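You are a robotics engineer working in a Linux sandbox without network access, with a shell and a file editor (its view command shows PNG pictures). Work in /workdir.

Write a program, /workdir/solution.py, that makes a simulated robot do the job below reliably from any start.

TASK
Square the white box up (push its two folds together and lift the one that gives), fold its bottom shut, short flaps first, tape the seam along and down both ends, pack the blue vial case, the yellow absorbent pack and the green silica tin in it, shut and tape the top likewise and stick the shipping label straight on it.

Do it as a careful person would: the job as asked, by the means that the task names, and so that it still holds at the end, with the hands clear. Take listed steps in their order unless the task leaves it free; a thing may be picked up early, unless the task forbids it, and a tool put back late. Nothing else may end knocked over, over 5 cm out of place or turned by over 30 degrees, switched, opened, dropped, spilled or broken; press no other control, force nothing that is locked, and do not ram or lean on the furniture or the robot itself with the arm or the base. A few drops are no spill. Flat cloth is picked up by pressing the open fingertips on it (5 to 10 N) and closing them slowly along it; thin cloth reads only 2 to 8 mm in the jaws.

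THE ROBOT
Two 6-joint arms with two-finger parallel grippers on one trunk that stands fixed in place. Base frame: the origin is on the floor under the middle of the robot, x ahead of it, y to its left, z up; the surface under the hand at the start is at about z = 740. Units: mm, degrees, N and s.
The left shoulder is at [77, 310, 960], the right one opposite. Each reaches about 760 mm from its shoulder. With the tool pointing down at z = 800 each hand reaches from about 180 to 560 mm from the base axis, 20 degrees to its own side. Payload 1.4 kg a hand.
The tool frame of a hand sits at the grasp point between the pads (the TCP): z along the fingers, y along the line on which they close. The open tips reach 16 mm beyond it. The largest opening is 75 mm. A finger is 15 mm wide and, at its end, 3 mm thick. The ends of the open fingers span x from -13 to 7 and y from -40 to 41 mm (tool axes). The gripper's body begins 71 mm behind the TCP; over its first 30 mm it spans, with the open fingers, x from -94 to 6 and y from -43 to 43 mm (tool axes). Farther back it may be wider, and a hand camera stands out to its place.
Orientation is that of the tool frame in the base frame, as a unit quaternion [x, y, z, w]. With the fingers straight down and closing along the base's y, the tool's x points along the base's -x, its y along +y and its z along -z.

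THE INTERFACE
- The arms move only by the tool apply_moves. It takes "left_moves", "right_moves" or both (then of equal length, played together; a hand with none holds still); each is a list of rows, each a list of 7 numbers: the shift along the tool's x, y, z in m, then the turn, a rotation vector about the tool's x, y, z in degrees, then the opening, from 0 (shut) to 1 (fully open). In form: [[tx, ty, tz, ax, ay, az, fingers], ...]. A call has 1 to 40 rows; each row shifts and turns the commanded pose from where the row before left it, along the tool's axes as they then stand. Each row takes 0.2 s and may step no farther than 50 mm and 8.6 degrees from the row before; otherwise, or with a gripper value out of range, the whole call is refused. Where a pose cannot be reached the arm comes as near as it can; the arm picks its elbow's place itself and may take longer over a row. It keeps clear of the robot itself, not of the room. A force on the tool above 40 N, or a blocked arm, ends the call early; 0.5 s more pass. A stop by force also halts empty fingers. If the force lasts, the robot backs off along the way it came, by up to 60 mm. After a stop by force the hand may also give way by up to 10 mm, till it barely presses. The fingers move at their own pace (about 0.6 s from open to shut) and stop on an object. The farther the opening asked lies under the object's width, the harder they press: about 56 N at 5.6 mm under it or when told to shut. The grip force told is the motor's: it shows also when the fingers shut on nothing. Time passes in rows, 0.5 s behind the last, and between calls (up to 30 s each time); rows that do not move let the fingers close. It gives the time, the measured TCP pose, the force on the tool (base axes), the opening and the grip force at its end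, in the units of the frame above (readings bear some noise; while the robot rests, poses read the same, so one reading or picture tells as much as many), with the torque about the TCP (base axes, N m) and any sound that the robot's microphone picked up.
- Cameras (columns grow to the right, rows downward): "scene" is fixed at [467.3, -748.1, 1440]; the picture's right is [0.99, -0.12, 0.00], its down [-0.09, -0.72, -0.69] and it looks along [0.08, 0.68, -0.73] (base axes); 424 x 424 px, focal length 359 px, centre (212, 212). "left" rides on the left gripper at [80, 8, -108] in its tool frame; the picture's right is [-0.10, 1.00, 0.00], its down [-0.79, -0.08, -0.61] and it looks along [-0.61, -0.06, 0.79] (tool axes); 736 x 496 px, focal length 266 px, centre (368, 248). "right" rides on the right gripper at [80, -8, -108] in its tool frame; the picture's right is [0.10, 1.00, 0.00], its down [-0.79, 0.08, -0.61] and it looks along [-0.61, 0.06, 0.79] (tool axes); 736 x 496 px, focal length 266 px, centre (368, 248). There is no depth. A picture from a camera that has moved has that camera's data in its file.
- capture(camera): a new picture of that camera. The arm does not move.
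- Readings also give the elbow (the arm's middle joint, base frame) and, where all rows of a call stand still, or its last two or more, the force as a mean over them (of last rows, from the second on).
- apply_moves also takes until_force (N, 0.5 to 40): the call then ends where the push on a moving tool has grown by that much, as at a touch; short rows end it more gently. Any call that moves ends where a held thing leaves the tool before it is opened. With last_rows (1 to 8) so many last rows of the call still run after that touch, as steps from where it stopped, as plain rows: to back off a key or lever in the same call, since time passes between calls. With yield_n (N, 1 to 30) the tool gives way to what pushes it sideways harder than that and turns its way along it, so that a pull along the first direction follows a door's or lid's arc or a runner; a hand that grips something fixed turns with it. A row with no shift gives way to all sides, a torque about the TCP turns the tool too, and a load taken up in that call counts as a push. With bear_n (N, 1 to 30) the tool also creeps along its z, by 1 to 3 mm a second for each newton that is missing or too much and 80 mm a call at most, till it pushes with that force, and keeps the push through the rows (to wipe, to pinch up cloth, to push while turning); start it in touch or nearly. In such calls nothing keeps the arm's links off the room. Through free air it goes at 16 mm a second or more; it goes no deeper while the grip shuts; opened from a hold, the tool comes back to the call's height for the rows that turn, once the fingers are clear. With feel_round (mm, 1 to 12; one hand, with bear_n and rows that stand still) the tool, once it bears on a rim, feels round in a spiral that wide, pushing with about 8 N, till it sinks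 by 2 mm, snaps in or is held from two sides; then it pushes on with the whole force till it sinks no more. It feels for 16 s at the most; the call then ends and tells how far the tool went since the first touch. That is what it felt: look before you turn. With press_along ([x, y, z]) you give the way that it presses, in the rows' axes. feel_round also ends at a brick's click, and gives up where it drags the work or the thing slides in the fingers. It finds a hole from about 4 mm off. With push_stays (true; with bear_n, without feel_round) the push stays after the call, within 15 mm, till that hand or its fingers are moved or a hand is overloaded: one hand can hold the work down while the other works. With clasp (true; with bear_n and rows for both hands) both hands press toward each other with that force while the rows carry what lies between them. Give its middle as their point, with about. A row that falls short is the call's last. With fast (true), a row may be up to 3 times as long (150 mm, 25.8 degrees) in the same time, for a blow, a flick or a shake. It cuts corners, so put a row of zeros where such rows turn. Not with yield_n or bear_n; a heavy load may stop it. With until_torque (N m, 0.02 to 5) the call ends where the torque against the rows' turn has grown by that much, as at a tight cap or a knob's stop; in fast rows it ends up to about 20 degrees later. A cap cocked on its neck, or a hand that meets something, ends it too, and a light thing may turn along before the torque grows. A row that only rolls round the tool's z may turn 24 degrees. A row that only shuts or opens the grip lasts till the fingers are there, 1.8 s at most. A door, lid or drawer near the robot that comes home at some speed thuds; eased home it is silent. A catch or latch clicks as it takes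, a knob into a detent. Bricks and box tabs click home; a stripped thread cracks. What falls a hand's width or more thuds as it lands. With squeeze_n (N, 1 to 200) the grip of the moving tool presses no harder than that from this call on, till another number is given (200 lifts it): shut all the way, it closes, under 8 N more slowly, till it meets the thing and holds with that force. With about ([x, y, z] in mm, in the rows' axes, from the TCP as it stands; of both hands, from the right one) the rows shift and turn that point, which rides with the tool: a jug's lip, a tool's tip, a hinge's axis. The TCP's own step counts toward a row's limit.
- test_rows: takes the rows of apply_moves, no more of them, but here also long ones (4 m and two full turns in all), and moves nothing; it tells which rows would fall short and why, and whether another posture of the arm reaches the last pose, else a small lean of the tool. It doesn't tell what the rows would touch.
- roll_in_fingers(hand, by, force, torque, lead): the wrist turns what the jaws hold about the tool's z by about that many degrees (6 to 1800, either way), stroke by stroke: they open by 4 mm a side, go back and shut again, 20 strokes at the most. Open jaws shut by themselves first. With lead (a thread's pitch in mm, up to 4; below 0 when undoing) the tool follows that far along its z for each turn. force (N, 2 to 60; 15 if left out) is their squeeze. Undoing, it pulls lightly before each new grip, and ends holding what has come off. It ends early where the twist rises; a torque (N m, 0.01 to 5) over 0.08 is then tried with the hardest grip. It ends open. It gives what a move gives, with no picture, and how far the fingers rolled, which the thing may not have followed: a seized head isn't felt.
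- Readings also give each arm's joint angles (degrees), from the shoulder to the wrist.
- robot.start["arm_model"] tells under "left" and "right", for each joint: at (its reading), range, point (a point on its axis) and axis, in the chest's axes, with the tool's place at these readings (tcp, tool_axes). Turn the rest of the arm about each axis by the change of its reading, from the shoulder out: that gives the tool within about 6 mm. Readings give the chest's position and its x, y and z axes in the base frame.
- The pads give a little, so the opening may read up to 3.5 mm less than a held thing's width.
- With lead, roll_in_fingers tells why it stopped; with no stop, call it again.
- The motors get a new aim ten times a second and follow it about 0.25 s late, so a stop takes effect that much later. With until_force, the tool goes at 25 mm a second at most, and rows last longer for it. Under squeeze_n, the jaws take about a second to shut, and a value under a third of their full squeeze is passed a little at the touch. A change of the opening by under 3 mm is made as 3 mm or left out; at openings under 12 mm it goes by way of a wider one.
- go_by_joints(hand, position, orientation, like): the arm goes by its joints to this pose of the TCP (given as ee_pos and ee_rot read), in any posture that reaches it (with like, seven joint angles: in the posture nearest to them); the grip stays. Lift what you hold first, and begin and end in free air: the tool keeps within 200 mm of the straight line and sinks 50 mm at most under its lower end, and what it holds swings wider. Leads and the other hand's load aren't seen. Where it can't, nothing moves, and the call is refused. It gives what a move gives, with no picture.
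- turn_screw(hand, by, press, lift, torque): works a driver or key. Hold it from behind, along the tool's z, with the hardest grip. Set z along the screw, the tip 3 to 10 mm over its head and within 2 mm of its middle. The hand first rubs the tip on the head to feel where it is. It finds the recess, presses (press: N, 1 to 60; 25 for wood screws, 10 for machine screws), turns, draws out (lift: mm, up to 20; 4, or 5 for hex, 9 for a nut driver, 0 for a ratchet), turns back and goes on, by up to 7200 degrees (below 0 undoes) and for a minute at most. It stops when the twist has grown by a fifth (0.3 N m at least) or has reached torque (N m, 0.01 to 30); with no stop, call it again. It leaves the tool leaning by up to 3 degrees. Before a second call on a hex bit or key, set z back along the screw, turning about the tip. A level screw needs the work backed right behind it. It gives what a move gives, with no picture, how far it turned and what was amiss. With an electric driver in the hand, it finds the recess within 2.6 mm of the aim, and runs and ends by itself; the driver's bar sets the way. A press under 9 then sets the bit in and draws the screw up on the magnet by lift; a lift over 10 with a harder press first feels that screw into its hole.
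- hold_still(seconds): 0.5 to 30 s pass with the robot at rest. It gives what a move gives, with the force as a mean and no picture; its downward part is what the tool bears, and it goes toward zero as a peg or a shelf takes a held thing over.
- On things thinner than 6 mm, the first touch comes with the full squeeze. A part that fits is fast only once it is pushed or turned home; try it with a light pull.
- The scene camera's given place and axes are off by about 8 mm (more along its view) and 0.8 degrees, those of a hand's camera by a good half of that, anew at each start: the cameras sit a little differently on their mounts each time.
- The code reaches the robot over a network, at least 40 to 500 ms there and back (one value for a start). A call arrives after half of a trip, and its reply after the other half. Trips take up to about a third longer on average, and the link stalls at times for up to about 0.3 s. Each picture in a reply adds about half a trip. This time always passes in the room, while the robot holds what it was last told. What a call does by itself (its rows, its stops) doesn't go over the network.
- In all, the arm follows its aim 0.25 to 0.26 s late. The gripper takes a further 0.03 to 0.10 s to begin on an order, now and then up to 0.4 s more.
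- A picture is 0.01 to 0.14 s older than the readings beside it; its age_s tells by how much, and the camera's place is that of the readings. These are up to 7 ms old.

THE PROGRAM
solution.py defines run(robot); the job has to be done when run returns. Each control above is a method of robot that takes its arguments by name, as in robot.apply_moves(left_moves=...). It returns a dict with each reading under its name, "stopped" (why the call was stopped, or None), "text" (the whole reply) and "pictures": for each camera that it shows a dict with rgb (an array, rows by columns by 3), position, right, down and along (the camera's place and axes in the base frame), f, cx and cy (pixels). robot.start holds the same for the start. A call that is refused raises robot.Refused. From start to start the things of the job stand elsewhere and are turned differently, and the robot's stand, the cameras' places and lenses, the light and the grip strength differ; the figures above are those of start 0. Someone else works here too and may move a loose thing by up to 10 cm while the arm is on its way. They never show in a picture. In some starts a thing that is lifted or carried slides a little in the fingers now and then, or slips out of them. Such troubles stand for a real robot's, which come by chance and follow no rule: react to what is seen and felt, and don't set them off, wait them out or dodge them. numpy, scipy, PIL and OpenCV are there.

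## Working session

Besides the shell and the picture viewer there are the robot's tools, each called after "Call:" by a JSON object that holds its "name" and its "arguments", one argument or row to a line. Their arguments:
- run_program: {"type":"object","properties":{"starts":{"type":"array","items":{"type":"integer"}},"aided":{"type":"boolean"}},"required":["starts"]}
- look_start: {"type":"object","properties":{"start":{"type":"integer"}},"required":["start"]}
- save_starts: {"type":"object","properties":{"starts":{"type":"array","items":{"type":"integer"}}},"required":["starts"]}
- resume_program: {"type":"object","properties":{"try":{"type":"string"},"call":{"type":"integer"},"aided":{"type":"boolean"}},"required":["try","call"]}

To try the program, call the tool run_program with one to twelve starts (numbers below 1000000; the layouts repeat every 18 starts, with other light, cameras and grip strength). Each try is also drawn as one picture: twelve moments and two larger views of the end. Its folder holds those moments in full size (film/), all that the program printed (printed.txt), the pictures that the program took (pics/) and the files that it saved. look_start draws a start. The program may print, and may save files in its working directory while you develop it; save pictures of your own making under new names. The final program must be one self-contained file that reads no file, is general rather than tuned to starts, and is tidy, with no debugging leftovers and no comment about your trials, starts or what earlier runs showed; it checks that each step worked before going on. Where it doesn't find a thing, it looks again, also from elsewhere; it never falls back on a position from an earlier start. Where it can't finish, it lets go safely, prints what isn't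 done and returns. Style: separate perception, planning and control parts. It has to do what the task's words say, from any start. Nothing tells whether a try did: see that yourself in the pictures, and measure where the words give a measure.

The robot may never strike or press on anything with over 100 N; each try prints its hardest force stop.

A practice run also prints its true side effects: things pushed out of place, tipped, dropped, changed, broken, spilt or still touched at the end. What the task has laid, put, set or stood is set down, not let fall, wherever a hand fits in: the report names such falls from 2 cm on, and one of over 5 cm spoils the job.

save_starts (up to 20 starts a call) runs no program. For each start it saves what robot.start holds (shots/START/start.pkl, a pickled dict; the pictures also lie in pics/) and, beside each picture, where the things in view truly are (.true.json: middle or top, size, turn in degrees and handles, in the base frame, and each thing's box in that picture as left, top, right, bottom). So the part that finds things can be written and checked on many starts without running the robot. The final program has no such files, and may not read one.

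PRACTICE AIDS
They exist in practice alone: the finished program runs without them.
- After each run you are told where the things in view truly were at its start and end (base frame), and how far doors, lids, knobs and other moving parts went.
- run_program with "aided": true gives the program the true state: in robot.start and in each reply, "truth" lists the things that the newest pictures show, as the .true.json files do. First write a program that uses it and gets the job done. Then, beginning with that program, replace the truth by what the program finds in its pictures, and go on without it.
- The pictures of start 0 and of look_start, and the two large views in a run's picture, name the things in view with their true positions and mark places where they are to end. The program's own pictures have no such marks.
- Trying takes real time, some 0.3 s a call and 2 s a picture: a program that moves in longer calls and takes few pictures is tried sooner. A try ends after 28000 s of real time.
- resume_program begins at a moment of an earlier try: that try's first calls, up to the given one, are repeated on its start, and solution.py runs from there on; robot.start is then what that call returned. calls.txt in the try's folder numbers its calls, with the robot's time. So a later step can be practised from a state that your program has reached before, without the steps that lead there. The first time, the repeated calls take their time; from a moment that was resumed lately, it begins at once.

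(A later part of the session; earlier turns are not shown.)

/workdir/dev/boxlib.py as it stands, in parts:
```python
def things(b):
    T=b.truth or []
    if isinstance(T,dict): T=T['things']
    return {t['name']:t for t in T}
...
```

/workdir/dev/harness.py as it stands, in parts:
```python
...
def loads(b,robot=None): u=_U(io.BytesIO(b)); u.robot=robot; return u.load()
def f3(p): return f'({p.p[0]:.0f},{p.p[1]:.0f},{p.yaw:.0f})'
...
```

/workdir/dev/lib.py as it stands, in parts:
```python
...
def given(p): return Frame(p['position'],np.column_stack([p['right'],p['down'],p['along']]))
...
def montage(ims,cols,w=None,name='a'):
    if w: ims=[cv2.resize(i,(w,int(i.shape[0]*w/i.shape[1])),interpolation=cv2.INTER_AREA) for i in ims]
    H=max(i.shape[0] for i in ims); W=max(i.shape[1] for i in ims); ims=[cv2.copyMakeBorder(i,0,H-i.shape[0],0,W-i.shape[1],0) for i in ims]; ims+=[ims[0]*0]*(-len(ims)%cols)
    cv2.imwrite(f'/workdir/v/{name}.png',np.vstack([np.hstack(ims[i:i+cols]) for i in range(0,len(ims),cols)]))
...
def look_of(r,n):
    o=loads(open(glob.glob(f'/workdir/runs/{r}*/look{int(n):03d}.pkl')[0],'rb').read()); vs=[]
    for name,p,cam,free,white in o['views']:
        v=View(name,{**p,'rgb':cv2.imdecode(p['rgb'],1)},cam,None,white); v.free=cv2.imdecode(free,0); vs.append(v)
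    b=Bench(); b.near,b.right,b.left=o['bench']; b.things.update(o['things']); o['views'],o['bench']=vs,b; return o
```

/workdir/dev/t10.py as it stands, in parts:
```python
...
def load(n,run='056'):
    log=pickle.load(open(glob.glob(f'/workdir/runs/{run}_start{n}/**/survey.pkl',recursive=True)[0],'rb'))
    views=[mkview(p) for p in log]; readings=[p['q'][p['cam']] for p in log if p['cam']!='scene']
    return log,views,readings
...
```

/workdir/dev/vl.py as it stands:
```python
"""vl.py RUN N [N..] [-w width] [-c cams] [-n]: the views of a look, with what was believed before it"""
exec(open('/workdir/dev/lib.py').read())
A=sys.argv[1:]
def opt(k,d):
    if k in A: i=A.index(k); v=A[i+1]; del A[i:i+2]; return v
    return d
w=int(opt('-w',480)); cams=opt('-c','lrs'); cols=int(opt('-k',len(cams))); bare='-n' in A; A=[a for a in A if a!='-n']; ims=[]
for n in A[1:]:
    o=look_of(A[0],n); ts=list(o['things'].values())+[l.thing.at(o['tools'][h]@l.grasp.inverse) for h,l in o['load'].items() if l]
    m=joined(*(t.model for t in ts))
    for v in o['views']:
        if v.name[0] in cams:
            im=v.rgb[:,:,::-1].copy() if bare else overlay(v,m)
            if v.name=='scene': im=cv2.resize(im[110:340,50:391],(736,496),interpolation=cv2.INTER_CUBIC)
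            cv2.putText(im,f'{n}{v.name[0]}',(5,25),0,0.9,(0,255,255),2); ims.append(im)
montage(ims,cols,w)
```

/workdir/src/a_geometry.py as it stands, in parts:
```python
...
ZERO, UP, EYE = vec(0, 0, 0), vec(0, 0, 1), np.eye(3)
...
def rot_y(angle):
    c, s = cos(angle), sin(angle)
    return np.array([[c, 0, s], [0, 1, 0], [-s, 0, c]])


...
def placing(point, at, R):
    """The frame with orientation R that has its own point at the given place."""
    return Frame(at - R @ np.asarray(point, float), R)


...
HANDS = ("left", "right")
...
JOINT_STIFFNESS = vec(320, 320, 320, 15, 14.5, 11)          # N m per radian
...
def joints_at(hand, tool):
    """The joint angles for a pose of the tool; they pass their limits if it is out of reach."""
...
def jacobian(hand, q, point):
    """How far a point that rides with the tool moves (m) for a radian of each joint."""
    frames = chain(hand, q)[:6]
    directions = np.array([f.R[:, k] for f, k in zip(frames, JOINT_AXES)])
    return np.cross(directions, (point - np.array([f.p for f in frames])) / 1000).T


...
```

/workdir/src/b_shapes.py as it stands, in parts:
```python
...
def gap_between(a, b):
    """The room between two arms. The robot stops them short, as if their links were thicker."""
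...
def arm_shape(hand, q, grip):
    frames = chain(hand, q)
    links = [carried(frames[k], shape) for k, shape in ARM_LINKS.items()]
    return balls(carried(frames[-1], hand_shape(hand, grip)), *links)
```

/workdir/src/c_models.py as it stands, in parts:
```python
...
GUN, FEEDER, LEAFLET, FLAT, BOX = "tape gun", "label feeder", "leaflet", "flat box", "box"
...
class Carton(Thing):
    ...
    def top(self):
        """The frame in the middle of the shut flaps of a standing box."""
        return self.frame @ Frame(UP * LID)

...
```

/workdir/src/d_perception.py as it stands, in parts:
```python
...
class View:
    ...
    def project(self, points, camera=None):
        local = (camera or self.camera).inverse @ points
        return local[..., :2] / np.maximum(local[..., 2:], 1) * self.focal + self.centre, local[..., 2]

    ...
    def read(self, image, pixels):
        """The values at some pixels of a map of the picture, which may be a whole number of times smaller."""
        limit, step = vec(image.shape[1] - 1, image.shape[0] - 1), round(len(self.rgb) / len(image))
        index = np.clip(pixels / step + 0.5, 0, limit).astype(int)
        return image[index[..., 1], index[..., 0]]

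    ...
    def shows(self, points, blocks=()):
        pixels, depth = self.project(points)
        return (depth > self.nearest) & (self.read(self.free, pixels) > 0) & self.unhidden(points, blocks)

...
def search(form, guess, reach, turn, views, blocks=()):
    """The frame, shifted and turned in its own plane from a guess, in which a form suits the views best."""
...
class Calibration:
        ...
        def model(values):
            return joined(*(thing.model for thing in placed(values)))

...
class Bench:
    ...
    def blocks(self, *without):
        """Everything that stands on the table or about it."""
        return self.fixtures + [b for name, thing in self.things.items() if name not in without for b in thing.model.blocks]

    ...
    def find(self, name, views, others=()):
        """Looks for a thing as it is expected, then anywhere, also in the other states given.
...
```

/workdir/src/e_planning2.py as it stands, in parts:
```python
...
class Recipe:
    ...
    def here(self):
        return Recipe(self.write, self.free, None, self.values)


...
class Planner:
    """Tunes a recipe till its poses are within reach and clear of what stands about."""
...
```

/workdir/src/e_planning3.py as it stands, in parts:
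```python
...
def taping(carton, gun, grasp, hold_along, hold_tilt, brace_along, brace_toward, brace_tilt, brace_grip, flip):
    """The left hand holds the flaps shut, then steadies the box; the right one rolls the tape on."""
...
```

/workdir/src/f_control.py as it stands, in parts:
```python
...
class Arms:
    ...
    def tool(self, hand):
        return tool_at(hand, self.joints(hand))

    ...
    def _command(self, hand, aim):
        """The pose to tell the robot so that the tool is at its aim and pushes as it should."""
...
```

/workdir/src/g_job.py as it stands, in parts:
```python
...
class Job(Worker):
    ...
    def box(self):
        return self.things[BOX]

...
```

```bash
cd /workdir; grep -E "^(31[89]|32[0-3]|34[1-5]|36[3-9]) " runs/091_start2/moves.txt | cut -c1-150; echo; grep -E "^(40[0-5]|42[3-8]) " runs/091_start5/moves.txt | cut -c1-150; grep -E "^(32[0-3]|34[2-5]|40[2-5]) " runs/091_start2/calls.txt | tr '\n' ';'; echo; grep -E "^(21[0-4]) " runs/091_start2/moves.txt | cut -c1-250; grep -h TEXT runs/091_*/log.txt | cut -c1-200; cat src/e_planning.py | sed -n 1,104p
```

```text
318 prepare 1r | l at [431 457 827] off [-2.3 -1.6 -1. ] 0d ask [0 0 0] push [0 0 2] F [2 1 0] w 75.1 | r at [319 -222 984] off [-1.2 -0.3 -2. ] 0d as
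319 pick_up 8r | l at [442 466 753] off [-2.7 -1.6 0.9] 0d ask [0 0 0] push [0 0 -2] F [-2 -1 0] w 75.1
320 pick_up 2r | l at [442 466 753] off [-1.7 -2. -0.1] 0d ask [0 0 0] push [0 0 0] F [0 -1 0] w 50.0
321 pick_up 6r | l at [442 466 813] off [-1.4 -2.7 -2.1] 0d ask [0 0 0] push [-1 0 5] F [-2 -1 -2] w 50.0
323 carry_in 30r | l at [403 -33 952] off [109.5 408.2 -97.5] 100d ask [0 0 0] push [0 0 0] F [4 1 0] w 8.1
341 prepare 1r | l at [475 418 827] off [0.1 -0.4 0.5] 0d ask [0 0 0] push [0 0 -1] F [-5 -1 0] w 75.1 | r at [319 -222 984] off [-1.6 -0.8 0.5] 0d as
342 pick_up 8r | l at [487 427 753] off [-0.3 -1.4 1.4] 0d ask [0 0 0] push [0 0 -2] F [-4 -1 1] w 75.1
343 pick_up 2r | l at [487 427 753] off [0.3 -0.1 0.6] 0d ask [0 0 0] push [0 0 -1] F [0 0 1] w 50.0
345 pick_up 6r | l at [487 427 813] off [1. -1. -1.] 0d ask [0 0 0] push [0 0 0] F [0 0 0] w 29.6
363 prepare 1r | l at [481 425 827] off [0. -1.5 0.9] 1d ask [0 0 0] push [0 0 -1] F [-2 -1 0] w 74.4 | r at [319 -222 984] off [-2. 0.4 0.5] 0d ask [
364 pick_up 8r | l at [492 435 753] off [-0.4 -1. 1.4] 0d ask [0 0 0] push [0 0 -2] F [-2 -1 2] w 74.4
365 pick_up 2r | l at [492 435 753] off [0.3 -0.4 -0.4] 0d ask [0 0 0] push [0 0 1] F [-1 0 0] w 50.0
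366 pick_up 6r | l at [492 435 813] off [-0.1 -0.5 -2.9] 0d ask [0 0 0] push [-1 0 5] F [0 2 -3] w 50.0
367 carry_in 34r | l at [402 -33 952] off [-0.1 -1.3 -0.3] 1d ask [0 0 0] push [0 1 1] F [3 -2 0] w 50.0

400 prepare 1r | l at [397 287 817] off [2.6 0.9 -1. ] 0d ask [0 0 0] push [-1 0 4] F [2 -1 0] w 75.0 | r at [319 -222 984] off [2.1 -0.5 -2. ] 1d ask
401 pick_up 8r | l at [421 287 746] off [0.5 2.5 -1.2] 0d ask [0 0 0] push [-1 -1 3] F [-3 -1 2] w 75.0
402 pick_up 2r | l at [421 287 746] off [1.2 1. -1.6] 0d ask [0 0 0] push [-1 0 5] F [2 0 1] w 52.1
403 pick_up 6r | l at [421 287 806] off [1.5 1.6 -3.5] 0d ask [0 0 0] push [-2 0 10] F [0 -1 -2] w 52.1
405 carry_in 22r | l at [436 64 945] off [-15.2 222.9 -6.3] 63d ask [0 0 0] push [0 0 -1] F [0 0 0] w 27.1
423 prepare 1r | l at [477 407 817] off [-0. -0.2 -0.2] 1d ask [0 0 0] push [0 0 0] F [5 1 0] w 74.6 | r at [319 -222 984] off [-1.1 -0.6 -0.8] 1d ask
424 pick_up 8r | l at [492 427 746] off [-0.9 -0.5 2.1] 0d ask [0 0 0] push [1 1 -4] F [-4 -1 1] w 74.6
425 pick_up 2r | l at [492 427 746] off [0. 0. 2.2] 0d ask [0 0 0] push [1 0 -4] F [0 0 1] w 51.7
426 pick_up 6r | l at [492 427 806] off [-0.7 -0.2 -2.1] 0d ask [0 0 0] push [-1 0 4] F [0 0 -2] w 51.7
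427 carry_in 30r | l at [440 60 945] off [1.6 -1.7 1.5] 0d ask [0 0 0] push [0 0 -1] F [-5 2 -2] w 51.7
320 805.5 s apply_moves;321 807.3 s apply_moves;322 810.3 s apply_moves;323 811.1 s go_by_joints;342 832.7 s apply_moves;343 835.3 s apply_moves;344 837.3 s apply_moves;345 838.1 s go_by_joints;402 943.6 s apply_moves;403 945.6 s apply_moves;404 945.7 s capture;405 945.8 s capture;
210 tape 2r | l at [432 -70 1014] off [-1.4 -1.4 -0.2] 0d ask [0 0 0] push [0 0 0] F [-1 1 0] w 75.1 | r at [602 -269 894] off [-0.8 -0. -1.8] 1d ask [0 0 0] push [1 -1 5] F [9 -3 -2] w 21.8
211 tape 31r | l at [445 -85 919] off [-6.5 3.6 -11. ] 2d ask [0 0 -26] push [-2 3 -19] F [-1 1 23] w 74.4
212 tape 26r | r at [576 -239 905] off [-3.2 2.9 -0.1] 1d ask [-3 4 0] push [-2 2 5] F [1 -3 -7] w 21.8
214 tape 54r | r at [510 -162 931] off [8.2 -3.6 3.8] 1d ask [0 0 -6] push [1 0 -3] F [3 0 4] w 21.8
214 tape 81r | l at [495 -61 919] off [-46.6 -32.3 0.2] 148d ask [0 0 -28] push [-1 2 -19] F [-2 1 23] w 74.4 | r at [510 -162 931] off [8.2 -3.6 3.8] 1d ask [0 0 -6] push [1 0 -3] F [3 0 4] w 21.8
  [258] TEXT right hand out of reach, approached as far as the arm can: row 39 (row 39: the arm would meet the other arm; short by 3.0 mm and 1.0 degrees)
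  [350] TEXT right hand out of reach, approached as far as the arm can: row 6 (row 6: the arm would meet the other arm; short by 3.0 mm and 1.0 degrees)
  [354] TEXT left hand out of reach, approached as far as the arm can: row 1 (row 1: the arm can't take that pose from this posture; short by 0.0 mm and 4.0 degrees)
  [385] TEXT right hand out of reach, approached as far as the arm can: row 7 (row 7: the arm would meet the other arm; short by 3.0 mm and 1.0 degrees)
  [420] TEXT right hand out of reach, approached as far as the arm can: row 8 (row 8: the arm would meet the other arm; short by 3.0 mm and 1.0 degrees)
  [424] TEXT left hand out of reach, approached as far as the arm can: row 1 (row 1: the arm can't take that pose from this posture; short by 0.0 mm and 4.0 degrees)


# ======================================================================================
# Planning
# ======================================================================================

FINGERTIP = vec(0, 0, 15)

# Where a tool is to be, how far its fingers are open (None: as they are), and the force with
# which it is to push at a point of its own.
Aim = namedtuple("Aim", "tool grip push at", defaults=(None, ZERO, FINGERTIP))

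TRAVEL_GAP = 22.0
JOINT_STEP = 4.0


class Route:
    """Finds a way in joint space for one arm, round blocks and the other arm."""

    def __init__(self, hand, shape_at, blocks, other_arm, start, goal):
        self.hand, self.shape_at, self.blocks, self.other_arm = hand, shape_at, blocks, other_arm
        self.start, self.goal, self.gap = start, goal, TRAVEL_GAP
        self.ends = [(q, self.clearance(q)) for q in (start, goal)]
        self.margin = min(6.0, joint_margin(start), joint_margin(goal)) - 0.1

    def clearance(self, q):
        shape = self.shape_at(q)
        return min(gaps(shape, self.blocks).min(), gap_between(shape, self.other_arm))

    def is_free(self, q):
        """Near its two ends the way may lie as close to things as the ends themselves do."""
        needed = min(self.gap, *(gap - 2 + self.gap / 60 * np.abs(q - end).max() for end, gap in self.ends))
        return joint_margin(q) >= self.margin and self.clearance(q) >= needed

    def is_open(self, a, b):
        return all(self.is_free(q) for q in joint_line(a, b, JOINT_STEP / 2)[::-1])

    def find(self):
        for self.gap, tries in ((TRAVEL_GAP, 300), (TRAVEL_GAP / 2, 1200)):
            way = [self.start, self.goal] if self.is_open(self.start, self.goal) else self._search(tries)
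            if way:
                return way
        raise Trouble(f"the {self.hand} arm finds no free way")

    def _search(self, tries):
        random = np.random.default_rng(0)
        low, high = np.minimum(self.start, self.goal), np.maximum(self.start, self.goal)
        trees = [self._sprout(self.start), self._sprout(self.goal)]
        for attempt in range(tries):
            spread = 25 + attempt / 8
            target = np.clip(random.uniform(low - spread, high + spread), JOINT_LOW, JOINT_HIGH)
            one = self._grow(trees[attempt % 2], target, 8)
            two = self._grow(trees[1 - attempt % 2], one[-1], 200)
            if np.allclose(one[-1], two[-1]):
                way = one + two[-2::-1]
                return self._shorten(way[::-1] if attempt % 2 else way)
        return None

    def _sprout(self, root):
        """A tree whose first branches lead the tool straight up, back and outward."""
        tool, tree = tool_at(self.hand, root), [[root]]
        ways_out = UP, -tool.R[:, 2], vec(0, SIDE[self.hand], 0)
        for direction in (*ways_out, *map(sum, combinations(ways_out, 2))):
            way = [root]
            for distance in range(10, 160, 10):
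                q = joints_at(self.hand, tool.shifted(direction * distance))
                if np.abs(q - way[-1]).max() > 3 * JOINT_STEP or not self.is_free(q):
                    break
                way = way + [q]
                tree.append(way)
        return tree

    def _grow(self, tree, target, steps):
        """A tree is a list of ways from its root; the nearest one is led on toward the target."""
        way = min(tree, key=lambda w: np.linalg.norm(w[-1] - target))
        for q in joint_line(way[-1], target, JOINT_STEP * 0.75)[:steps]:
            if not self.is_free(q):
                break
            way = way + [q]
            tree.append(way)
        return way

    def _shorten(self, way):
        short, at = [way[0]], 0
        while at < len(way) - 1:
            ahead = range(len(way) - 1, at + 1, -2)
            at = next((k for k in ahead if self.is_open(way[at], way[k])), at + 1)
            short.append(way[at])
        return short


def joint_line(a, b, step):
    return np.linspace(a, b, int(np.abs(b - a).max() / step) + 2)[1:]


def mirrored(hand, q):
    """A posture of the left arm, as this arm takes it."""
    side = SIDE[hand]
    return np.asarray(q, float) * vec(side, 1, 1, 1, side, side)


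def leaning(toward, by, yaw=0.0):
    """The tool pointing down, turned by yaw, then leant so that it points toward a bearing."""
    return rot_z(toward) @ rot_y(-by) @ rot_z(yaw - toward) @ DOWN
```

```bash
cd /workdir; grep -E "^(25[0-9]|28[4-9]|29[0-6]) " runs/091_start5/moves.txt | sed 's/ at / /g; s/ ask / a/g; s/ push / p/g' | cut -c1-230; grep -E "^ +\[(28[4-9]|29[0-6])\]" runs/091_start5/log.txt; echo; grep -E "^(34[3-9]|35[0-1]) " runs/091_start7/moves.txt | sed 's/ at / /g; s/ ask / a/g; s/ push / p/g'| cut -c1-230; python - <<'E'
exec(open('/workdir/dev/lib.py').read())
for s in (0,1,2,3,5,6,7,9):
    j=loads(open(glob.glob(f'/workdir/runs/09[01]_start{s}/cp_1.pkl')[-1],'rb').read())[1]; print(s,j.arms.offsets['left'],j.arms.offsets['right'],j.bench.near,j.bench.right,j.bench.left,f3(j.things[GUN].place),f3(j.things[FEEDER].place))
for s in (0,2,5,7,9):
    d=pickle.load(open(f'/workdir/shots/{s}/start.pkl','rb')); print(s,d['chest position'],d['chest axes'][0], d['arm_model']['left']['joints'][0]['point'] if 'joints' in d['arm_model']['left'] else list(d['arm_model']['left'])[:3])
E
```

```text
250 tape 4r | l [435 -85 1014] off [2.2 -2.3 2.4] 1d a[0 0 0] p[1 0 -1] F [-4 4 -2] w 74.8 | r [596 -276 894] off [-1.7 -1.4 -0.7] 1d a[0 0 0] p[-1 -2 3] F [-9 2 -6] w 21.8
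251 tape 31r | l [448 -100 919] off [-2.9 2.9 -10.5] 2d a[0 0 -26] p[-2 2 -18] F [-1 0 24] w 74.1
252 tape 26r | r [570 -246 905] off [-6.1 0.8 -2.3] 1d a[-3 4 0] p[-3 1 6] F [-3 -1 -6] w 21.8
254 tape 54r | r [505 -169 931] off [5.7 -2.9 0.4] 1d a[0 0 -6] p[-1 -2 -1] F [3 -1 4] w 21.8
256 tape 51r | l [496 -81 919] off [-1.4 1.4 -13.4] 2d a[0 0 -28] p[-1 5 -24] F [0 -1 25] w 45.5 | r [505 -169 931] off [4.5 -1. 0.1] 1d a[0 0 -6] p[-1 -2 0] F [0 0 1] w 21.8
259 tape 108r | r [408 -53 871] off [3.1 -90. 101.7] 15d a[3 -4 0] p[5 -1 -3] F [2 -5 0] w 21.8
284 tape 2r | l [439 -83 1014] off [0. -2.7 1.9] 1d a[0 0 0] p[1 1 -1] F [-5 4 -3] w 75.0 | r [600 -273 894] off [-0.1 1.8 -2.5] 1d a[0 0 0] p[-2 -4 6] F [8 -3 -2] w 21.8
285 tape 31r | l [452 -98 919] off [-7.4 4.6 -11.3] 3d a[0 0 -26] p[-1 2 -19] F [-2 2 23] w 74.4
286 tape 26r | r [574 -243 905] off [-2.8 1.2 -2.7] 0d a[-3 4 0] p[-3 1 6] F [2 -2 -6] w 21.8
288 tape 54r | r [509 -166 931] off [11.3 -3.7 3.4] 2d a[0 0 -6] p[-2 -2 -1] F [2 0 1] w 21.8
290 tape 51r | l [500 -78 919] off [-4.6 1.6 -13.5] 2d a[0 0 -28] p[0 6 -24] F [-1 0 24] w 45.1 | r [509 -166 931] off [10.1 -2.9 3.1] 2d a[0 0 -6] p[-2 -2 -1] F [2 -1 2] w 21.8
293 tape 109r | r [411 -50 871] off [-0. -0.3 0.6] 0d a[3 -4 0] p[1 -3 4] F [-3 3 -2] w 21.8
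294 tape 25r | r [411 -50 865] off [6.9 8.9 7.8] 2d a[3 -3 0] p[-3 -5 6] F [-4 6 -3] w 21.8
295 tape 21r | l [500 -78 954] off [-1.7 -1.5 -3.1] 1d a[0 0 0] p[0 4 1] F [0 -1 -2] w 45.1 | r [398 -35 964] off [-0.7 -0.3 1.5] 0d a[0 0 0] p[1 0 3] F [0 0 -6] w 21.8
296 put_back 12r | l [319 222 984] off [3.5 -0.6 -1.6] 1d a[0 0 0] p[-5 3 8] F [2 -2 1] w 75.0
  [286] heard rip stopped None
  [287] heard rip, rip, rip stopped None
  [288] heard rip, rip stopped None
  [291] heard rip, rip, rip, rip stopped None
  [292] heard rip, rip, rip stopped None
  [293] heard rip, rip stopped None
  [294] heard snap stopped None

343 tape 26r | r [569 -250 905] off [-3.4 4.3 -1.7] 1d a[-3 4 0] p[-4 0 6] F [0 -3 -7] w 21.8
345 tape 54r | r [506 -171 931] off [10. -3.6 3.1] 2d a[0 0 -6] p[-1 -1 -1] F [3 -1 4] w 21.8
347 tape 51r | l [500 -83 919] off [-3.2 1.3 -11.7] 2d a[0 0 -28] p[0 4 -25] F [-1 0 24] w 45.0 | r [506 -171 931] off [8.6 -2.5 2.9] 2d a[0 0 -6] p[-1 -1 -1] F [2 -1 2] w 21.8
351 tape 108r | r [413 -52 871] off [-5.8 3.7 44.1] 6d a[3 -4 0] p[-2 1 4] F [0 -2 -3] w 21.8
0 [-1.3  0.  -1.  -0.9  0.9  0.5] [-1.6 -0.  -0.1  2.3  0.9 -2.8] 350 -690 560 (648,-506,25) (670,171,3)
1 [ 0.4  0.2 -1.2  0.5  1.1  1.5] [ 0.5 -0.2 -0.2 -0.6  1.8 -0.4] 365 -575 675 (702,-335,-2) (770,276,1)
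2 [-0.6 -0.  -0.8 -0.9  1.5 -4.4] [-1.5 -0.3  0.1  1.5  0.  -1.3] 310 -640 615 (551,-479,6) (617,305,13)
3 [-1.6 -0.3 -0.5 -1.5 -1.9  3.6] [-0.3 -0.2  0.   0.7  1.8  2.9] 360 -480 770 (732,-289,20) (697,327,-32)
5 [ 1.7  0.  -0.1  3.2  0.3 -1. ] [ 0.9 -0.2  0.2 -0.5 -1.3 -2.4] 255 -515 740 (598,-309,15) (603,290,31)
6 [-0.9 -0.1 -0.4 -0.8 -1.1 -0.1] [-1.1 -0.1 -0.   1.  -1.7 -1.8] 270 -575 670 (510,-385,9) (597,286,-1)
7 [ 1.8  0.1 -0.3  2.6  0.5 -0.3] [ 0.9 -0.4  0.2 -1.4 -1.6 -1.9] 305 -565 690 (601,-330,1) (630,284,11)
9 [-0.2 -0.1 -1.1 -1.9  1.5 -1.5] [-0.8 -0.1 -0.6 -0.7  0.2 -4. ] 320 -630 620 (602,-486,9) (626,292,13)
0 [-0.1, -0.0, 959.9] [1.0, -0.0002, 0.0] ['at', 'range', 'point']
2 [0.1, 0.1, 960.1] [1.0, -0.0002, 0.0] ['at', 'range', 'point']
5 [0.2, 0.0, 960.2] [1.0, -0.0002, 0.0] ['at', 'range', 'point']
7 [0.1, -0.1, 960.2] [1.0, -0.0002, 0.0] ['at', 'range', 'point']
9 [0.0, -0.0, 960.0] [1.0, -0.0002, 0.0] ['at', 'range', 'point']
```

```bash
cd /workdir; python dev/vl.py 091_start5 249 272 -w 640 -c ls -k 2 2>&1 | tail -2; ls runs/091_start5/film | tr '\n' ' '
```

```text
00_0s.png 01_389s.png 02_649s.png 03_915s.png 04_1019s.png 05_1136s.png 06_1209s.png 07_1308s.png 08_1430s.png 09_1485s.png 10_1587s.png 11_1590s.png 
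```

View /workdir/v/a.png

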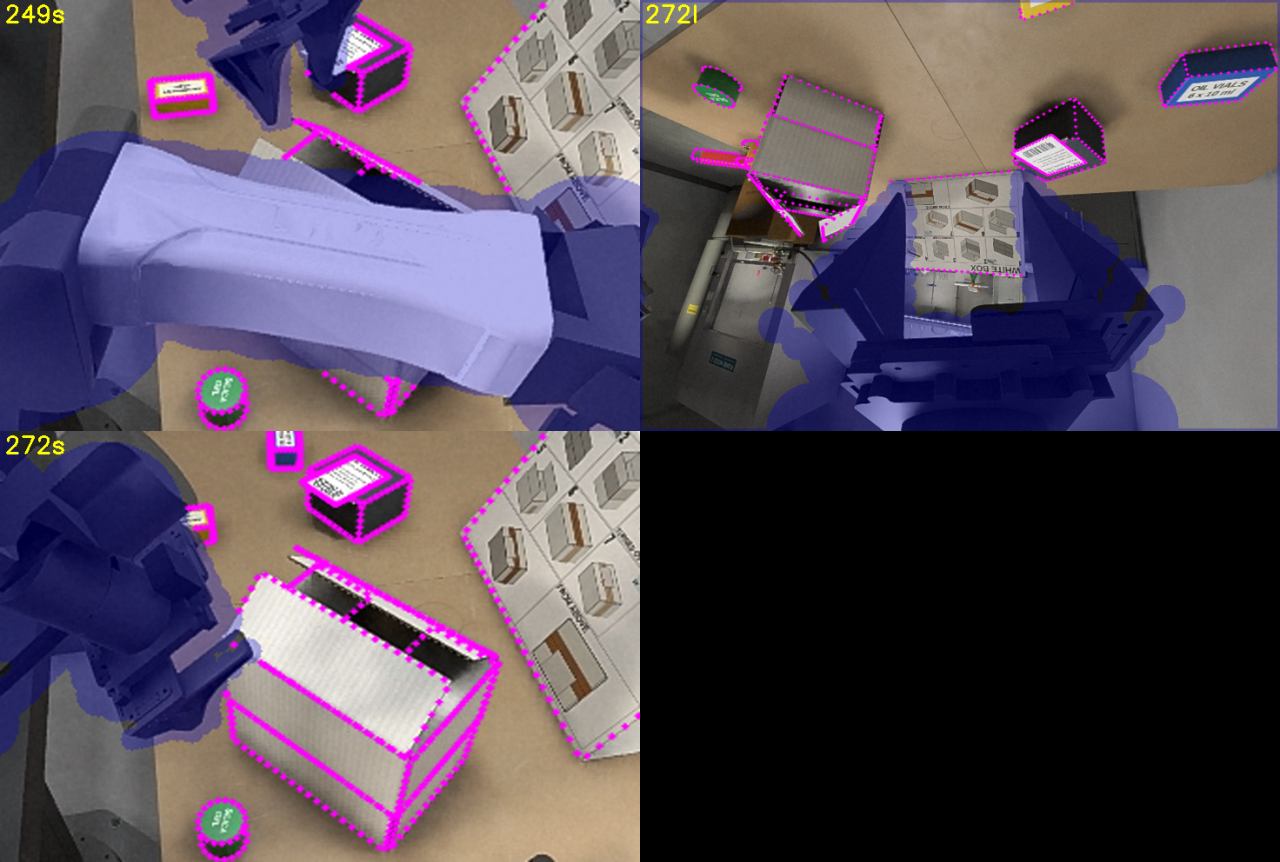

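```bash
cd /workdir; grep -n "TAPE_END\|^SEAM\|^TAPING_STATION\|^FOLDING_STATION" src/c_models.py src/e_planning3.py | head -5; cat > dev/tapes.py <<'E'
import re,glob,sys,numpy as np
for d in sorted(sum((glob.glob(f'/workdir/runs/{a}*') for a in sys.argv[1:]),[])):
    try: M=[l for l in open(d+'/moves.txt')]; L=open(d+'/log.txt').read()
    except: continue
    H={int(n):h for n,h in re.findall(r'\[(\d+)\] heard (.*?) stopped',L)}
    T=[l for l in M if l.split()[1]=='tape']
    def v(s): return np.array([float(x) for x in s.split()])
    def parse(l):
        m=re.search(r'\| r at \[(.*?)\] off \[(.*?)\] (\d+)d ask \[(.*?)\] push \[(.*?)\]',l); return m and (int(l.split()[0]),int(l.split()[2][:-1]),v(m[1]),v(m[2]),v(m[4]),v(m[5]))
    for i,l in enumerate(T):
        p=parse(l)
        if p and np.linalg.norm(p[4][:2])>3 and i+1<len(T) and parse(T[i+1]) and parse(T[i+1])[4][2]<-3:
            X=p[4]/np.linalg.norm(p[4]); Y=np.cross([0,0,1],X); o=f'{d[-10:]} {p[0]} z{p[2][2]:.0f} '; last=p[0]-1
            for l2 in T[i:i+6]:
                q=parse(l2)
                if not q or q[0]-last>5: break
                o+=f"| {q[3]@X:.0f},{q[3]@Y:.0f},{q[3][2]:.0f} "+'/'.join(H.get(n,'').replace('rip','r').replace('snap','S').replace(', ','') for n in range(last+1,q[0]+1))+' '; last=q[0]
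            print(o)
E
python dev/tapes.py 08 09
```

```text
src/c_models.py:148:SEAM = np.array([(x, y, z) for y in (-8, 8) for x, z in (*((x, LID + 1) for x in range(-100, 101, 20)),
src/e_planning3.py:170:FOLDING_STATION = ((380, 425, 470), (-170, -10, 130), (62, 90, 118))
src/e_planning3.py:171:TAPING_STATION = ((440, 502, 550), (-220, -150, 0), (120, 132, 148))
src/e_planning3.py:172:TAPE_END = 54.0
src/e_planning3.py:282:    for along, height, force in ((-wall - 15, -TAPE_END, 0), (-wall, -TAPE_END, 0), (-wall, -TAPE_END, 5), (-wall, -14, 5)):
090_start1 190 z905 | 3,0,-4 r | -7,-4,1 rrrr/rr | -5,-4,1 / | -2,5,3 rrrr/rrr/rr | 0,-4,5 S | 2,-2,2  
090_start1 428 z832 | 3,1,-6 rSr | -6,-4,0 rrr/rr | -6,-3,0 / | -1,3,3 rrrr/rrr/rr | 2,-4,4 SrS | 2,-1,1  
091_start0 224 z905 | 3,-2,1 rr | -5,-4,2 rrr/rr | -4,-4,2 / | -3,1,4 rrrr/rrr/rr | 0,-9,6 S | 1,-3,0  
091_start0 477 z832 | 2,-1,-4 rSr | -4,-4,0 rrrr/rr | -3,-4,0 / | -2,1,2 rrrr/rrr/rr | 0,-6,4 SrS | 3,-3,-2  
091_start2 212 z905 | 4,1,-0 rr | -8,-4,4 rrr/rr | -8,-4,4  
091_start2 240 z905 | 5,1,2 r | -11,-8,3 rr/r | -11,-8,3 r// | -3,1,3 rrrr/rrr/rr | -1,-10,8 S | 0,-3,0  
091_start2 539 z832 | 4,2,-1 rSr | -11,-5,3 rr/rr | -10,-6,3 /r | 3,-3,-0 rrrr/rrr/rr | 4,-11,9 SrS | -1,-2,1  
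091_start3 209 z905 | 1,1,1 rr | -10,-7,4 rrr/rr | -9,-6,4 / | -4,1,4 rrrr/rrr/rr | -1,-8,8 S | 0,-1,0  
091_start3 475 z832 | 0,3,-3 rSr | -17,-8,6 rr/rr | -16,-8,5 / | -1,-1,-3 rrrr/rrrr/rrSr | 1,-12,10 rS | -5,1,-2  
091_start5 252 z905 | 4,4,-2  | -6,-3,0 / | -4,-3,0 / | -74,52,102 // 
091_start5 286 z905 | 3,2,-3 r | -10,-7,3 rrr/rr | -8,-6,3 / | -0,0,1 rrrr/rrr/rr | 3,-11,8 S | 0,1,2  
091_start5 563 z832 | 3,2,-2 rSr | -7,-4,2 rrrr/rr | -6,-4,2 / | -1,-0,2 rrrr/rrr/rr | 0,-7,5 SrS | 0,-2,0  
091_start6 225 z905 | 3,0,-1 rr | -8,-7,2 rrr/r | -7,-7,2 r// | -1,-1,3 rrrr/rrr/rr | 3,-9,6 S | 1,-1,-0  
091_start6 464 z832 | 5,1,-3 r | -11,-5,1 Srr/rr | -10,-5,2 / | 1,-3,-1 rrrrr/rrr/rr | 4,-9,7 SrS | -0,-0,0  
091_start7 315 z905 | 6,0,1 r | -10,-5,1 r/rr | -10,-5,1  
091_start7 343 z905 | 5,0,-2 r | -9,-6,3 rrrr/r | -7,-5,3 r/ | 6,2,44 rrrr/rrr// 
091_start7 378 z905 | 5,1,-2 r | -8,-4,2 rrr/rr | -7,-4,2 / | 7,5,42 rrrr/rrr// 
091_start7 413 z905 | 5,0,-2 rr | -8,-5,3 rrr/rr | -7,-5,2 / | 11,4,43 rrrr/rrr// 
091_start7 448 z905 | 6,0,1 r | -8,-4,3 rr/rr | -8,-4,3  
091_start9 272 z905 | 3,2,-0 r | -23,-10,10 rr/r | -21,-9,10 r/ | 9,-6,1 rrrr/rrrr/rr | 8,-17,15 S | -0,-1,4  
```

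```bash
cd /workdir; cat > dev/t1.py <<'E'
exec(open('/workdir/dev/lib.py').read())
def case(r,n,verbose=True):
    o=look_of(r,n); j=o['job']; b=o['bench']; b.find(BOX,o['views']) ; A=j.arms
    gun,grasp,_=A.load['right']; box=j.box
    plan=Planner(j.bench,box,gun).plan(taping.given(grasp=grasp).here()); s=taping.given(**plan.values)(box,gun,grasp=grasp)
    print(r,f3(box.place),{k:round(float(v)) for k,v in plan.values.items() if k!='grasp'})
    names=[n for n,rr in s.items() for _ in rr]; prev=None
    for nm,p in zip(names,s.poses):
        q={h:joints_at(h,a.tool) for h,a in p.aims.items()}
        try: c={h:joints_at(h,A._command(h,a)) for h,a in p.aims.items()}
        except Trouble as t: print(t); continue
        g=gap_between(*(arm_shape(h,q[h],p.aims[h].grip) for h in HANDS)); gc=gap_between(*(arm_shape(h,c[h],p.aims[h].grip) for h in HANDS))
        a=p.aims['right']; J=jacobian('right',q['right'],a.tool@a.at); C=box.top.R.T@J@np.diag(1000/JOINT_STIFFNESS)@J.T@box.top.R
        if verbose and (nm in('brace','finish','cut') or nm=='wall' and prev!='wall'): print(nm,q['left'].round().astype(int),q['right'].round().astype(int),f'{g:.0f} {gc:.0f}',np.diag(C),C[0,2].round(1))
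        prev=nm
case('091_start2',209); case('091_start5',249)
E
OMP_NUM_THREADS=1 python dev/t1.py
```

```text
091_start2 (495,-142,131) {'hold_along': 76, 'hold_tilt': 38, 'brace_along': 62, 'brace_toward': 122, 'brace_tilt': 75, 'brace_grip': 1, 'flip': 180}
wall [-44  36  73  33   3   4] [-15  44  61  13 -58  -3] 239 255 [10.7  2.1  2.7] 2.2
brace [-44  36  73  33   3   4] [  4   5  97   7 -36 -11] 77 72 [10.6  4.1  3.1] -1.1
brace [-44  36  65  41   3   4] [  4   5  97   7 -36 -11] 72 66 [10.6  4.1  3.1] -1.1
brace [-35  46  50  53  23 -21] [  4   5  97   7 -36 -11] 89 88 [10.6  4.1  3.1] -1.1
brace [-28  57  36  63  41 -45] [  4   5  97   7 -36 -11] 141 140 [10.6  4.1  3.1] -1.1
brace [-23  63  36  65  58 -72] [  4   5  97   7 -36 -11] 161 162 [10.6  4.1  3.1] -1.1
brace [ -21   62   52   51   75 -106] [  4   5  97   7 -36 -11] 172 177 [10.6  4.1  3.1] -1.1
brace [ -21   64   55   45   75 -106] [  4   5  97   7 -36 -11] 202 207 [10.6  4.1  3.1] -1.1
brace [ -21   64   55   45   75 -106] [  4   5  97   7 -36 -11] 202 194 [10.6  4.1  3.1] -1.1
finish [ -21   64   55   45   75 -106] [ 29 -10 114   0  -7 -22] 109 133 [8.3 6.  4.8] -2.1
finish [ -21   64   55   45   75 -106] [ 50 -11 121  -7  17 -32] 99 103 [7.1 5.7 4.6] -1.9
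finish [ -21   64   55   45   75 -106] [ 66  -3 124 -19  35 -44] 52 58 [6.  4.8 4.2] -2.1
finish [ -21   64   55   45   75 -106] [ 70   1 125 -24  41 -48] 37 44 [5.5 4.6 4.1] -2.2
finish [ -21   64   55   45   75 -106] [ 74   6 124 -30  46 -53] 23 25 [5.  4.5 4.1] -2.3
finish [ -21   64   55   45   75 -106] [ 74   8 127 -34  46 -53] 20 24 [5.  4.5 4.1] -2.3
finish [ -21   64   55   45   75 -106] [ 73   8 128 -35  45 -53] 24 27 [5.  4.6 4.2] -2.3
finish [ -21   64   55   45   75 -106] [ 73  13 132 -45  45 -53] 28 28 [5.  4.7 4.1] -2.2
cut [ -21   64   55   45   75 -106] [ 55  -7 130 -20  20 -26] 82 87 [7.7 5.7 4.1] -1.3
091_start5 (490,-146,130) {'hold_along': 64, 'hold_tilt': 35, 'brace_along': 48, 'brace_toward': 136, 'brace_tilt': 76, 'brace_grip': 1, 'flip': 0}
wall [-45  42  61  42   3   4] [-16  41  65  11 -58  -3] 205 208 [10.7  2.1  2.6] 2.1
brace [-45  42  61  42   3   4] [  3   4  99   6 -36 -11] 58 55 [10.5  4.1  3.1] -1.1
brace [-45  43  52  50   3   4] [  3   4  99   6 -36 -11] 53 52 [10.5  4.1  3.1] -1.1
brace [-39  38  64  38  19  11] [  3   4  99   6 -36 -11] 84 75 [10.5  4.1  3.1] -1.1
brace [-34  36  72  26  34  18] [  3   4  99   6 -36 -11] 113 106 [10.5  4.1  3.1] -1.1
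brace [-29  37  78  15  49  25] [  3   4  99   6 -36 -11] 134 130 [10.5  4.1  3.1] -1.1
brace [-26  41  80   3  64  31] [  3   4  99   6 -36 -11] 154 148 [10.5  4.1  3.1] -1.1
brace [-26  44  83  -3  64  31] [  3   4  99   6 -36 -11] 167 159 [10.5  4.1  3.1] -1.1
brace [-26  44  83  -3  64  31] [  3   4  99   6 -36 -11] 167 205 [10.5  4.1  3.1] -1.1
finish [-26  44  83  -3  64  31] [ 29 -11 115   0  -5 -22] 91 121 [8.2 6.  4.8] -2.0
finish [-26  44  83  -3  64  31] [ 50 -11 121  -7  19 -32] 53 57 [7.1 5.6 4.5] -1.8
finish [-26  44  83  -3  64  31] [ 66  -3 124 -19  37 -44] 34 24 [6.  4.7 4. ] -2.1
finish [-26  44  83  -3  64  31] [ 70   1 124 -24  42 -48] 29 16 [5.6 4.5 4. ] -2.3
finish [-26  44  83  -3  64  31] [ 75   6 124 -29  47 -53] 18 6 [5.  4.4 4.1] -2.3
finish [-26  44  83  -3  64  31] [ 75   9 126 -34  47 -53] 24 15 [5.1 4.5 4. ] -2.3
finish [-26  44  83  -3  64  31] [ 74   8 127 -34  46 -53] 30 27 [5.  4.5 4.1] -2.3
finish [-26  44  83  -3  64  31] [ 74  13 132 -44  46 -53] 47 33 [5.  4.6 4.1] -2.3
cut [-26  44  83  -3  64  31] [ 55  -7 130 -19  22 -26] 30 32 [7.8 5.6 3.9] -1.2
```

```bash
cd /workdir; ls runs/091_start9/look*.pkl | sed 's/.*look//; s/.pkl//' | tr '\n' ' '; python - <<'E'
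import cv2,glob,numpy as np
exec(open('/workdir/dev/lib.py').read())
ims=[]
for r,n,c in (('091_start9',293,None),):
    pass
f=sorted(glob.glob('/workdir/runs/091_start7/pics/0[0-3]*_*.png')); print(len(f))
# best view of the leaflet
o=look_of('091_start7',46); L=o['things'][LEAFLET]
for v in o['views']: print(v.name,v.shows(L.model.skin).mean())
E
```

```text
033 046 050 061 065 082 086 093 097 109 113 121 129 136 140 151 155 162 166 177 181 188 192 199 203 210 214 222 230 236 240 247 251 258 262 268 269 289 292 295 299 306 310 317 321 328 332 344 354 364 374 384 21
left 0.7571428571428571
right 0.7142857142857143
scene 0.9142857142857143
```

```bash
cd /workdir; python - <<'E'
exec(open('/workdir/dev/lib.py').read())
best=None
for f in glob.glob('/workdir/runs/091_start[0379]/look*.pkl')[::2]:
    r=f.split('/')[-2]; n=int(f[-7:-4]); o=look_of(r,n); L=o['things'].get(LEAFLET)
    if not L: continue
    for v in o['views']:
        s=v.shows(L.model.skin,o['bench'].blocks(LEAFLET))
        if s.mean()>0.9:
            u=v.project(L.model.skin)[0]; a=cv2.contourArea(cv2.convexHull(u.astype(np.float32)))
            if not best or a>best[0]: best=(a,v,L,r,n)
a,v,L,r,n=best; print(a,r,n,v.name)
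F=L.place@placing((-148.5,0,0),ZERO,rot_y(-63)); c=F@np.array([[148,210,0],[148,-210,0],[-148,-210,0],[-148,210,0]])
H=cv2.getPerspectiveTransform(v.project(c)[0].astype(np.float32),np.float32([[0,0],[840,0],[840,594],[0,594]]))
cv2.imwrite('/workdir/v/a.png',cv2.warpPerspective(v.rgb[:,:,::-1],H,(840,594),flags=cv2.INTER_CUBIC))
E
```

```text
86147.66056196918 091_start9 299 right
```

View /workdir/v/a.png

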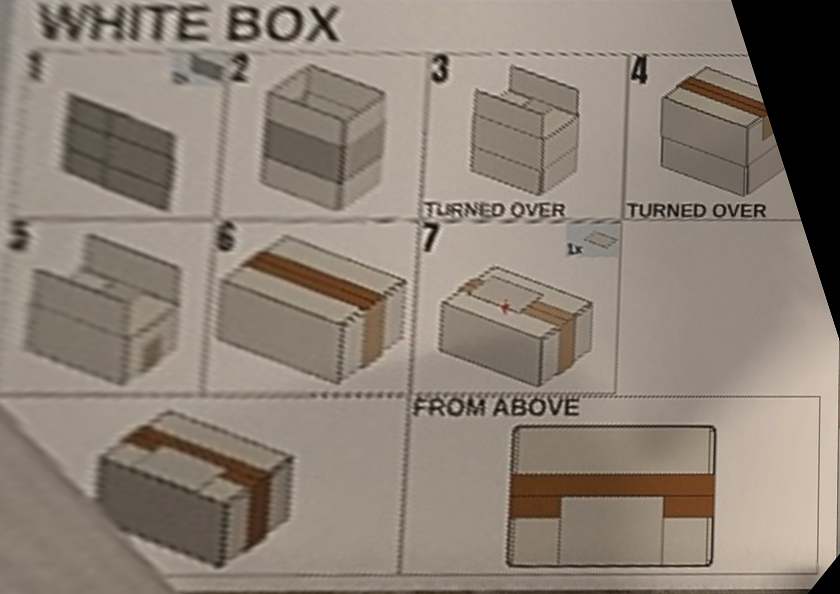

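```bash
cd /workdir; grep -n -A22 "^SEAM" src/c_models.py | head -40; cat > dev/ends.py <<'E'
"""ends.py RUN.. : rectified end walls and top from the looks after the top is taped"""
exec(open('/workdir/dev/lib.py').read())
ims=[]
for r in sys.argv[1:]:
    d=glob.glob(f'/workdir/runs/{r}*')[0]; best={}
    fs=sorted(glob.glob(d+'/look*.pkl'))
    for f in fs[-14:]:
        n=int(f[-7:-4]); o=look_of(r,n); B=o['things'].get(BOX)
        if not B or not B.bottom_shut or B.tip!=0 or min(B.flaps)<90: continue
        T=B.top
        faces={'a':[[-116,-78,0],[-116,78,0],[-116,78,-103],[-116,-78,-103]],'b':[[116,78,0],[116,-78,0],[116,-78,-103],[116,78,-103]],'t':[[-116,78,0],[116,78,0],[116,-78,0],[-116,-78,0]]}
        for k,c in faces.items():
            c=T@np.array(c,float); g=np.array([c[0]+(c[1]-c[0])*a+(c[3]-c[0])*b for a in (.3,.5,.7) for b in (.1,.3,.5,.7,.9)]); nrm=np.cross(c[3]-c[0],c[1]-c[0])
            for v in o['views']:
                if (v.camera.p-c[0])@nrm>0 and v.shows(g).mean()>0.9 and v.project(c)[1].min()>50:
                    a=cv2.contourArea(v.project(c)[0].astype(np.float32))*(1+(k=='t')*10*(f==fs[-1]))
                    if a>best.get(k,(0,))[0]: best[k]=(a,v,c,n)
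    for k in 'abt':
        if k not in best: ims.append(np.zeros((170,250,3),np.uint8)); continue
        a,v,c,n=best[k]; H=cv2.getPerspectiveTransform(v.project(c)[0].astype(np.float32),np.float32([[10,10],[240,10],[240,160],[10,160]]))
        im=cv2.warpPerspective(v.rgb[:,:,::-1].copy(),H,(250,170),flags=cv2.INTER_CUBIC); cv2.putText(im,f'{r[-8:]} {k} {n}{v.name[0]}',(4,14),0,0.45,(0,255,255),1); ims.append(im)
montage(ims,6)
E
OMP_NUM_THREADS=1 python dev/ends.py 091_start0 091_start2 091_start3 091_start5 091_start6 090_start1
```

```text
148:SEAM = np.array([(x, y, z) for y in (-8, 8) for x, z in (*((x, LID + 1) for x in range(-100, 101, 20)),
149-                                                         *product((-115, 115), (LID - 18, LID - 32)))], float)
150-# Points inside the open box, and points on the tape that the label hides.
151-INSIDE = vec(*product(range(-100, 101, 5), range(-70, 71, 5), [0]))
152-UNDER_LABEL = vec(*product(range(-45, 46, 5), (4, 12), [LID + 1]))
153-UPRIGHT, SHUT = (0.0, 0.0, 0.0, 0.0), (90.0, 90.0, 90.0, 90.0)
154-
155-
156-def card(width, height, centre=ZERO):
157-    """An upright plate whose colour counts only on its outside, toward y."""
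158-    plate = cuboid((width, 0, height), "grey", centre)
159-    return plate._replace(skin=plate.skin + vec(0, 3.1, 0))
160-
161-
162-WALL_PLATES = [card(2 * half, 2 * height) for half, height in zip(HALF_HINGE, HINGE_HEIGHT)]
163-FLAP_PLATES = [card(2 * half - 8, FLAP, UP * FLAP / 2) for half in HALF_HINGE]
164-
165-
166-def walls(lean):
167-    """The frames in the middle of the walls, each with its y outward."""
168-    across = vec(sin(lean), cos(lean), 0) * HALF_WIDTH
169-    return (Frame((HALF_LENGTH, 0, 0), rot_z(-90 - lean)), Frame((-HALF_LENGTH, 0, 0), rot_z(90 - lean)),
170-            Frame(across), Frame(-across, rot_z(180)))
```

View /workdir/v/a.png

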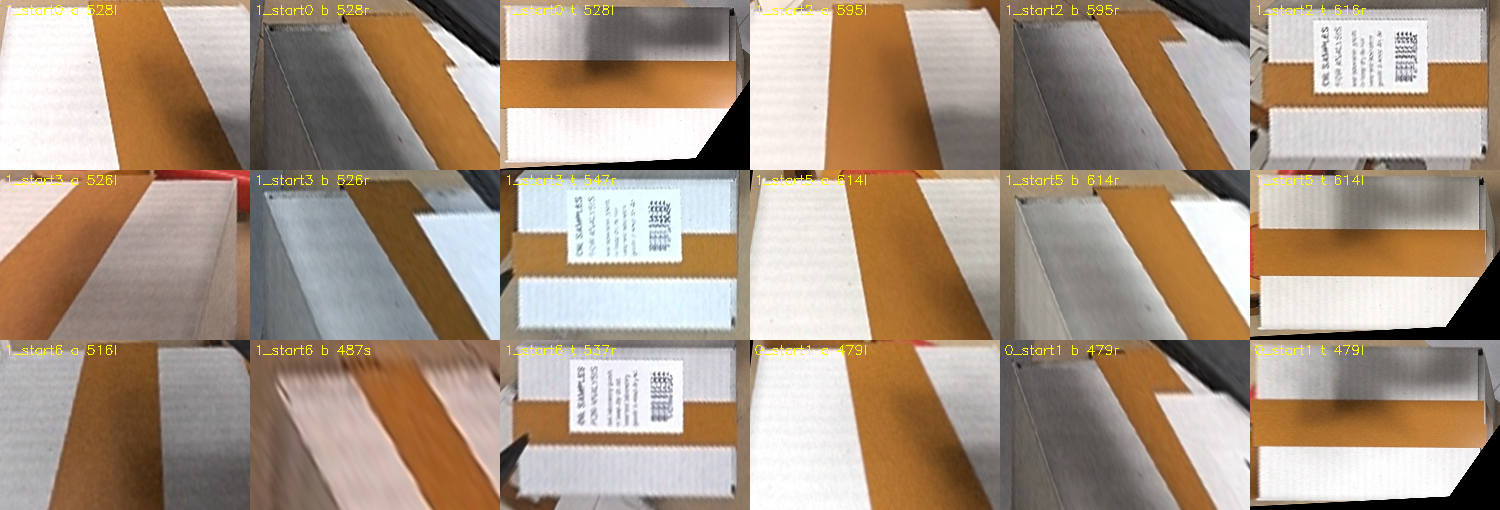

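```bash
cd /workdir; sed -i "s/nrm=np.cross(c\[3\]-c\[0\],c\[1\]-c\[0\])/nrm=g.mean(0)-B.frame.p/; s/for k in 'abt':/for k in 'ab':/; s/v.shows(g).mean()>0.9/v.shows(g,o['bench'].blocks(BOX)).mean()>0.7/" dev/ends.py; OMP_NUM_THREADS=1 python dev/ends.py 091_start0 091_start2 091_start3 091_start5 091_start6 090_start1
```

```text
(no output)
```

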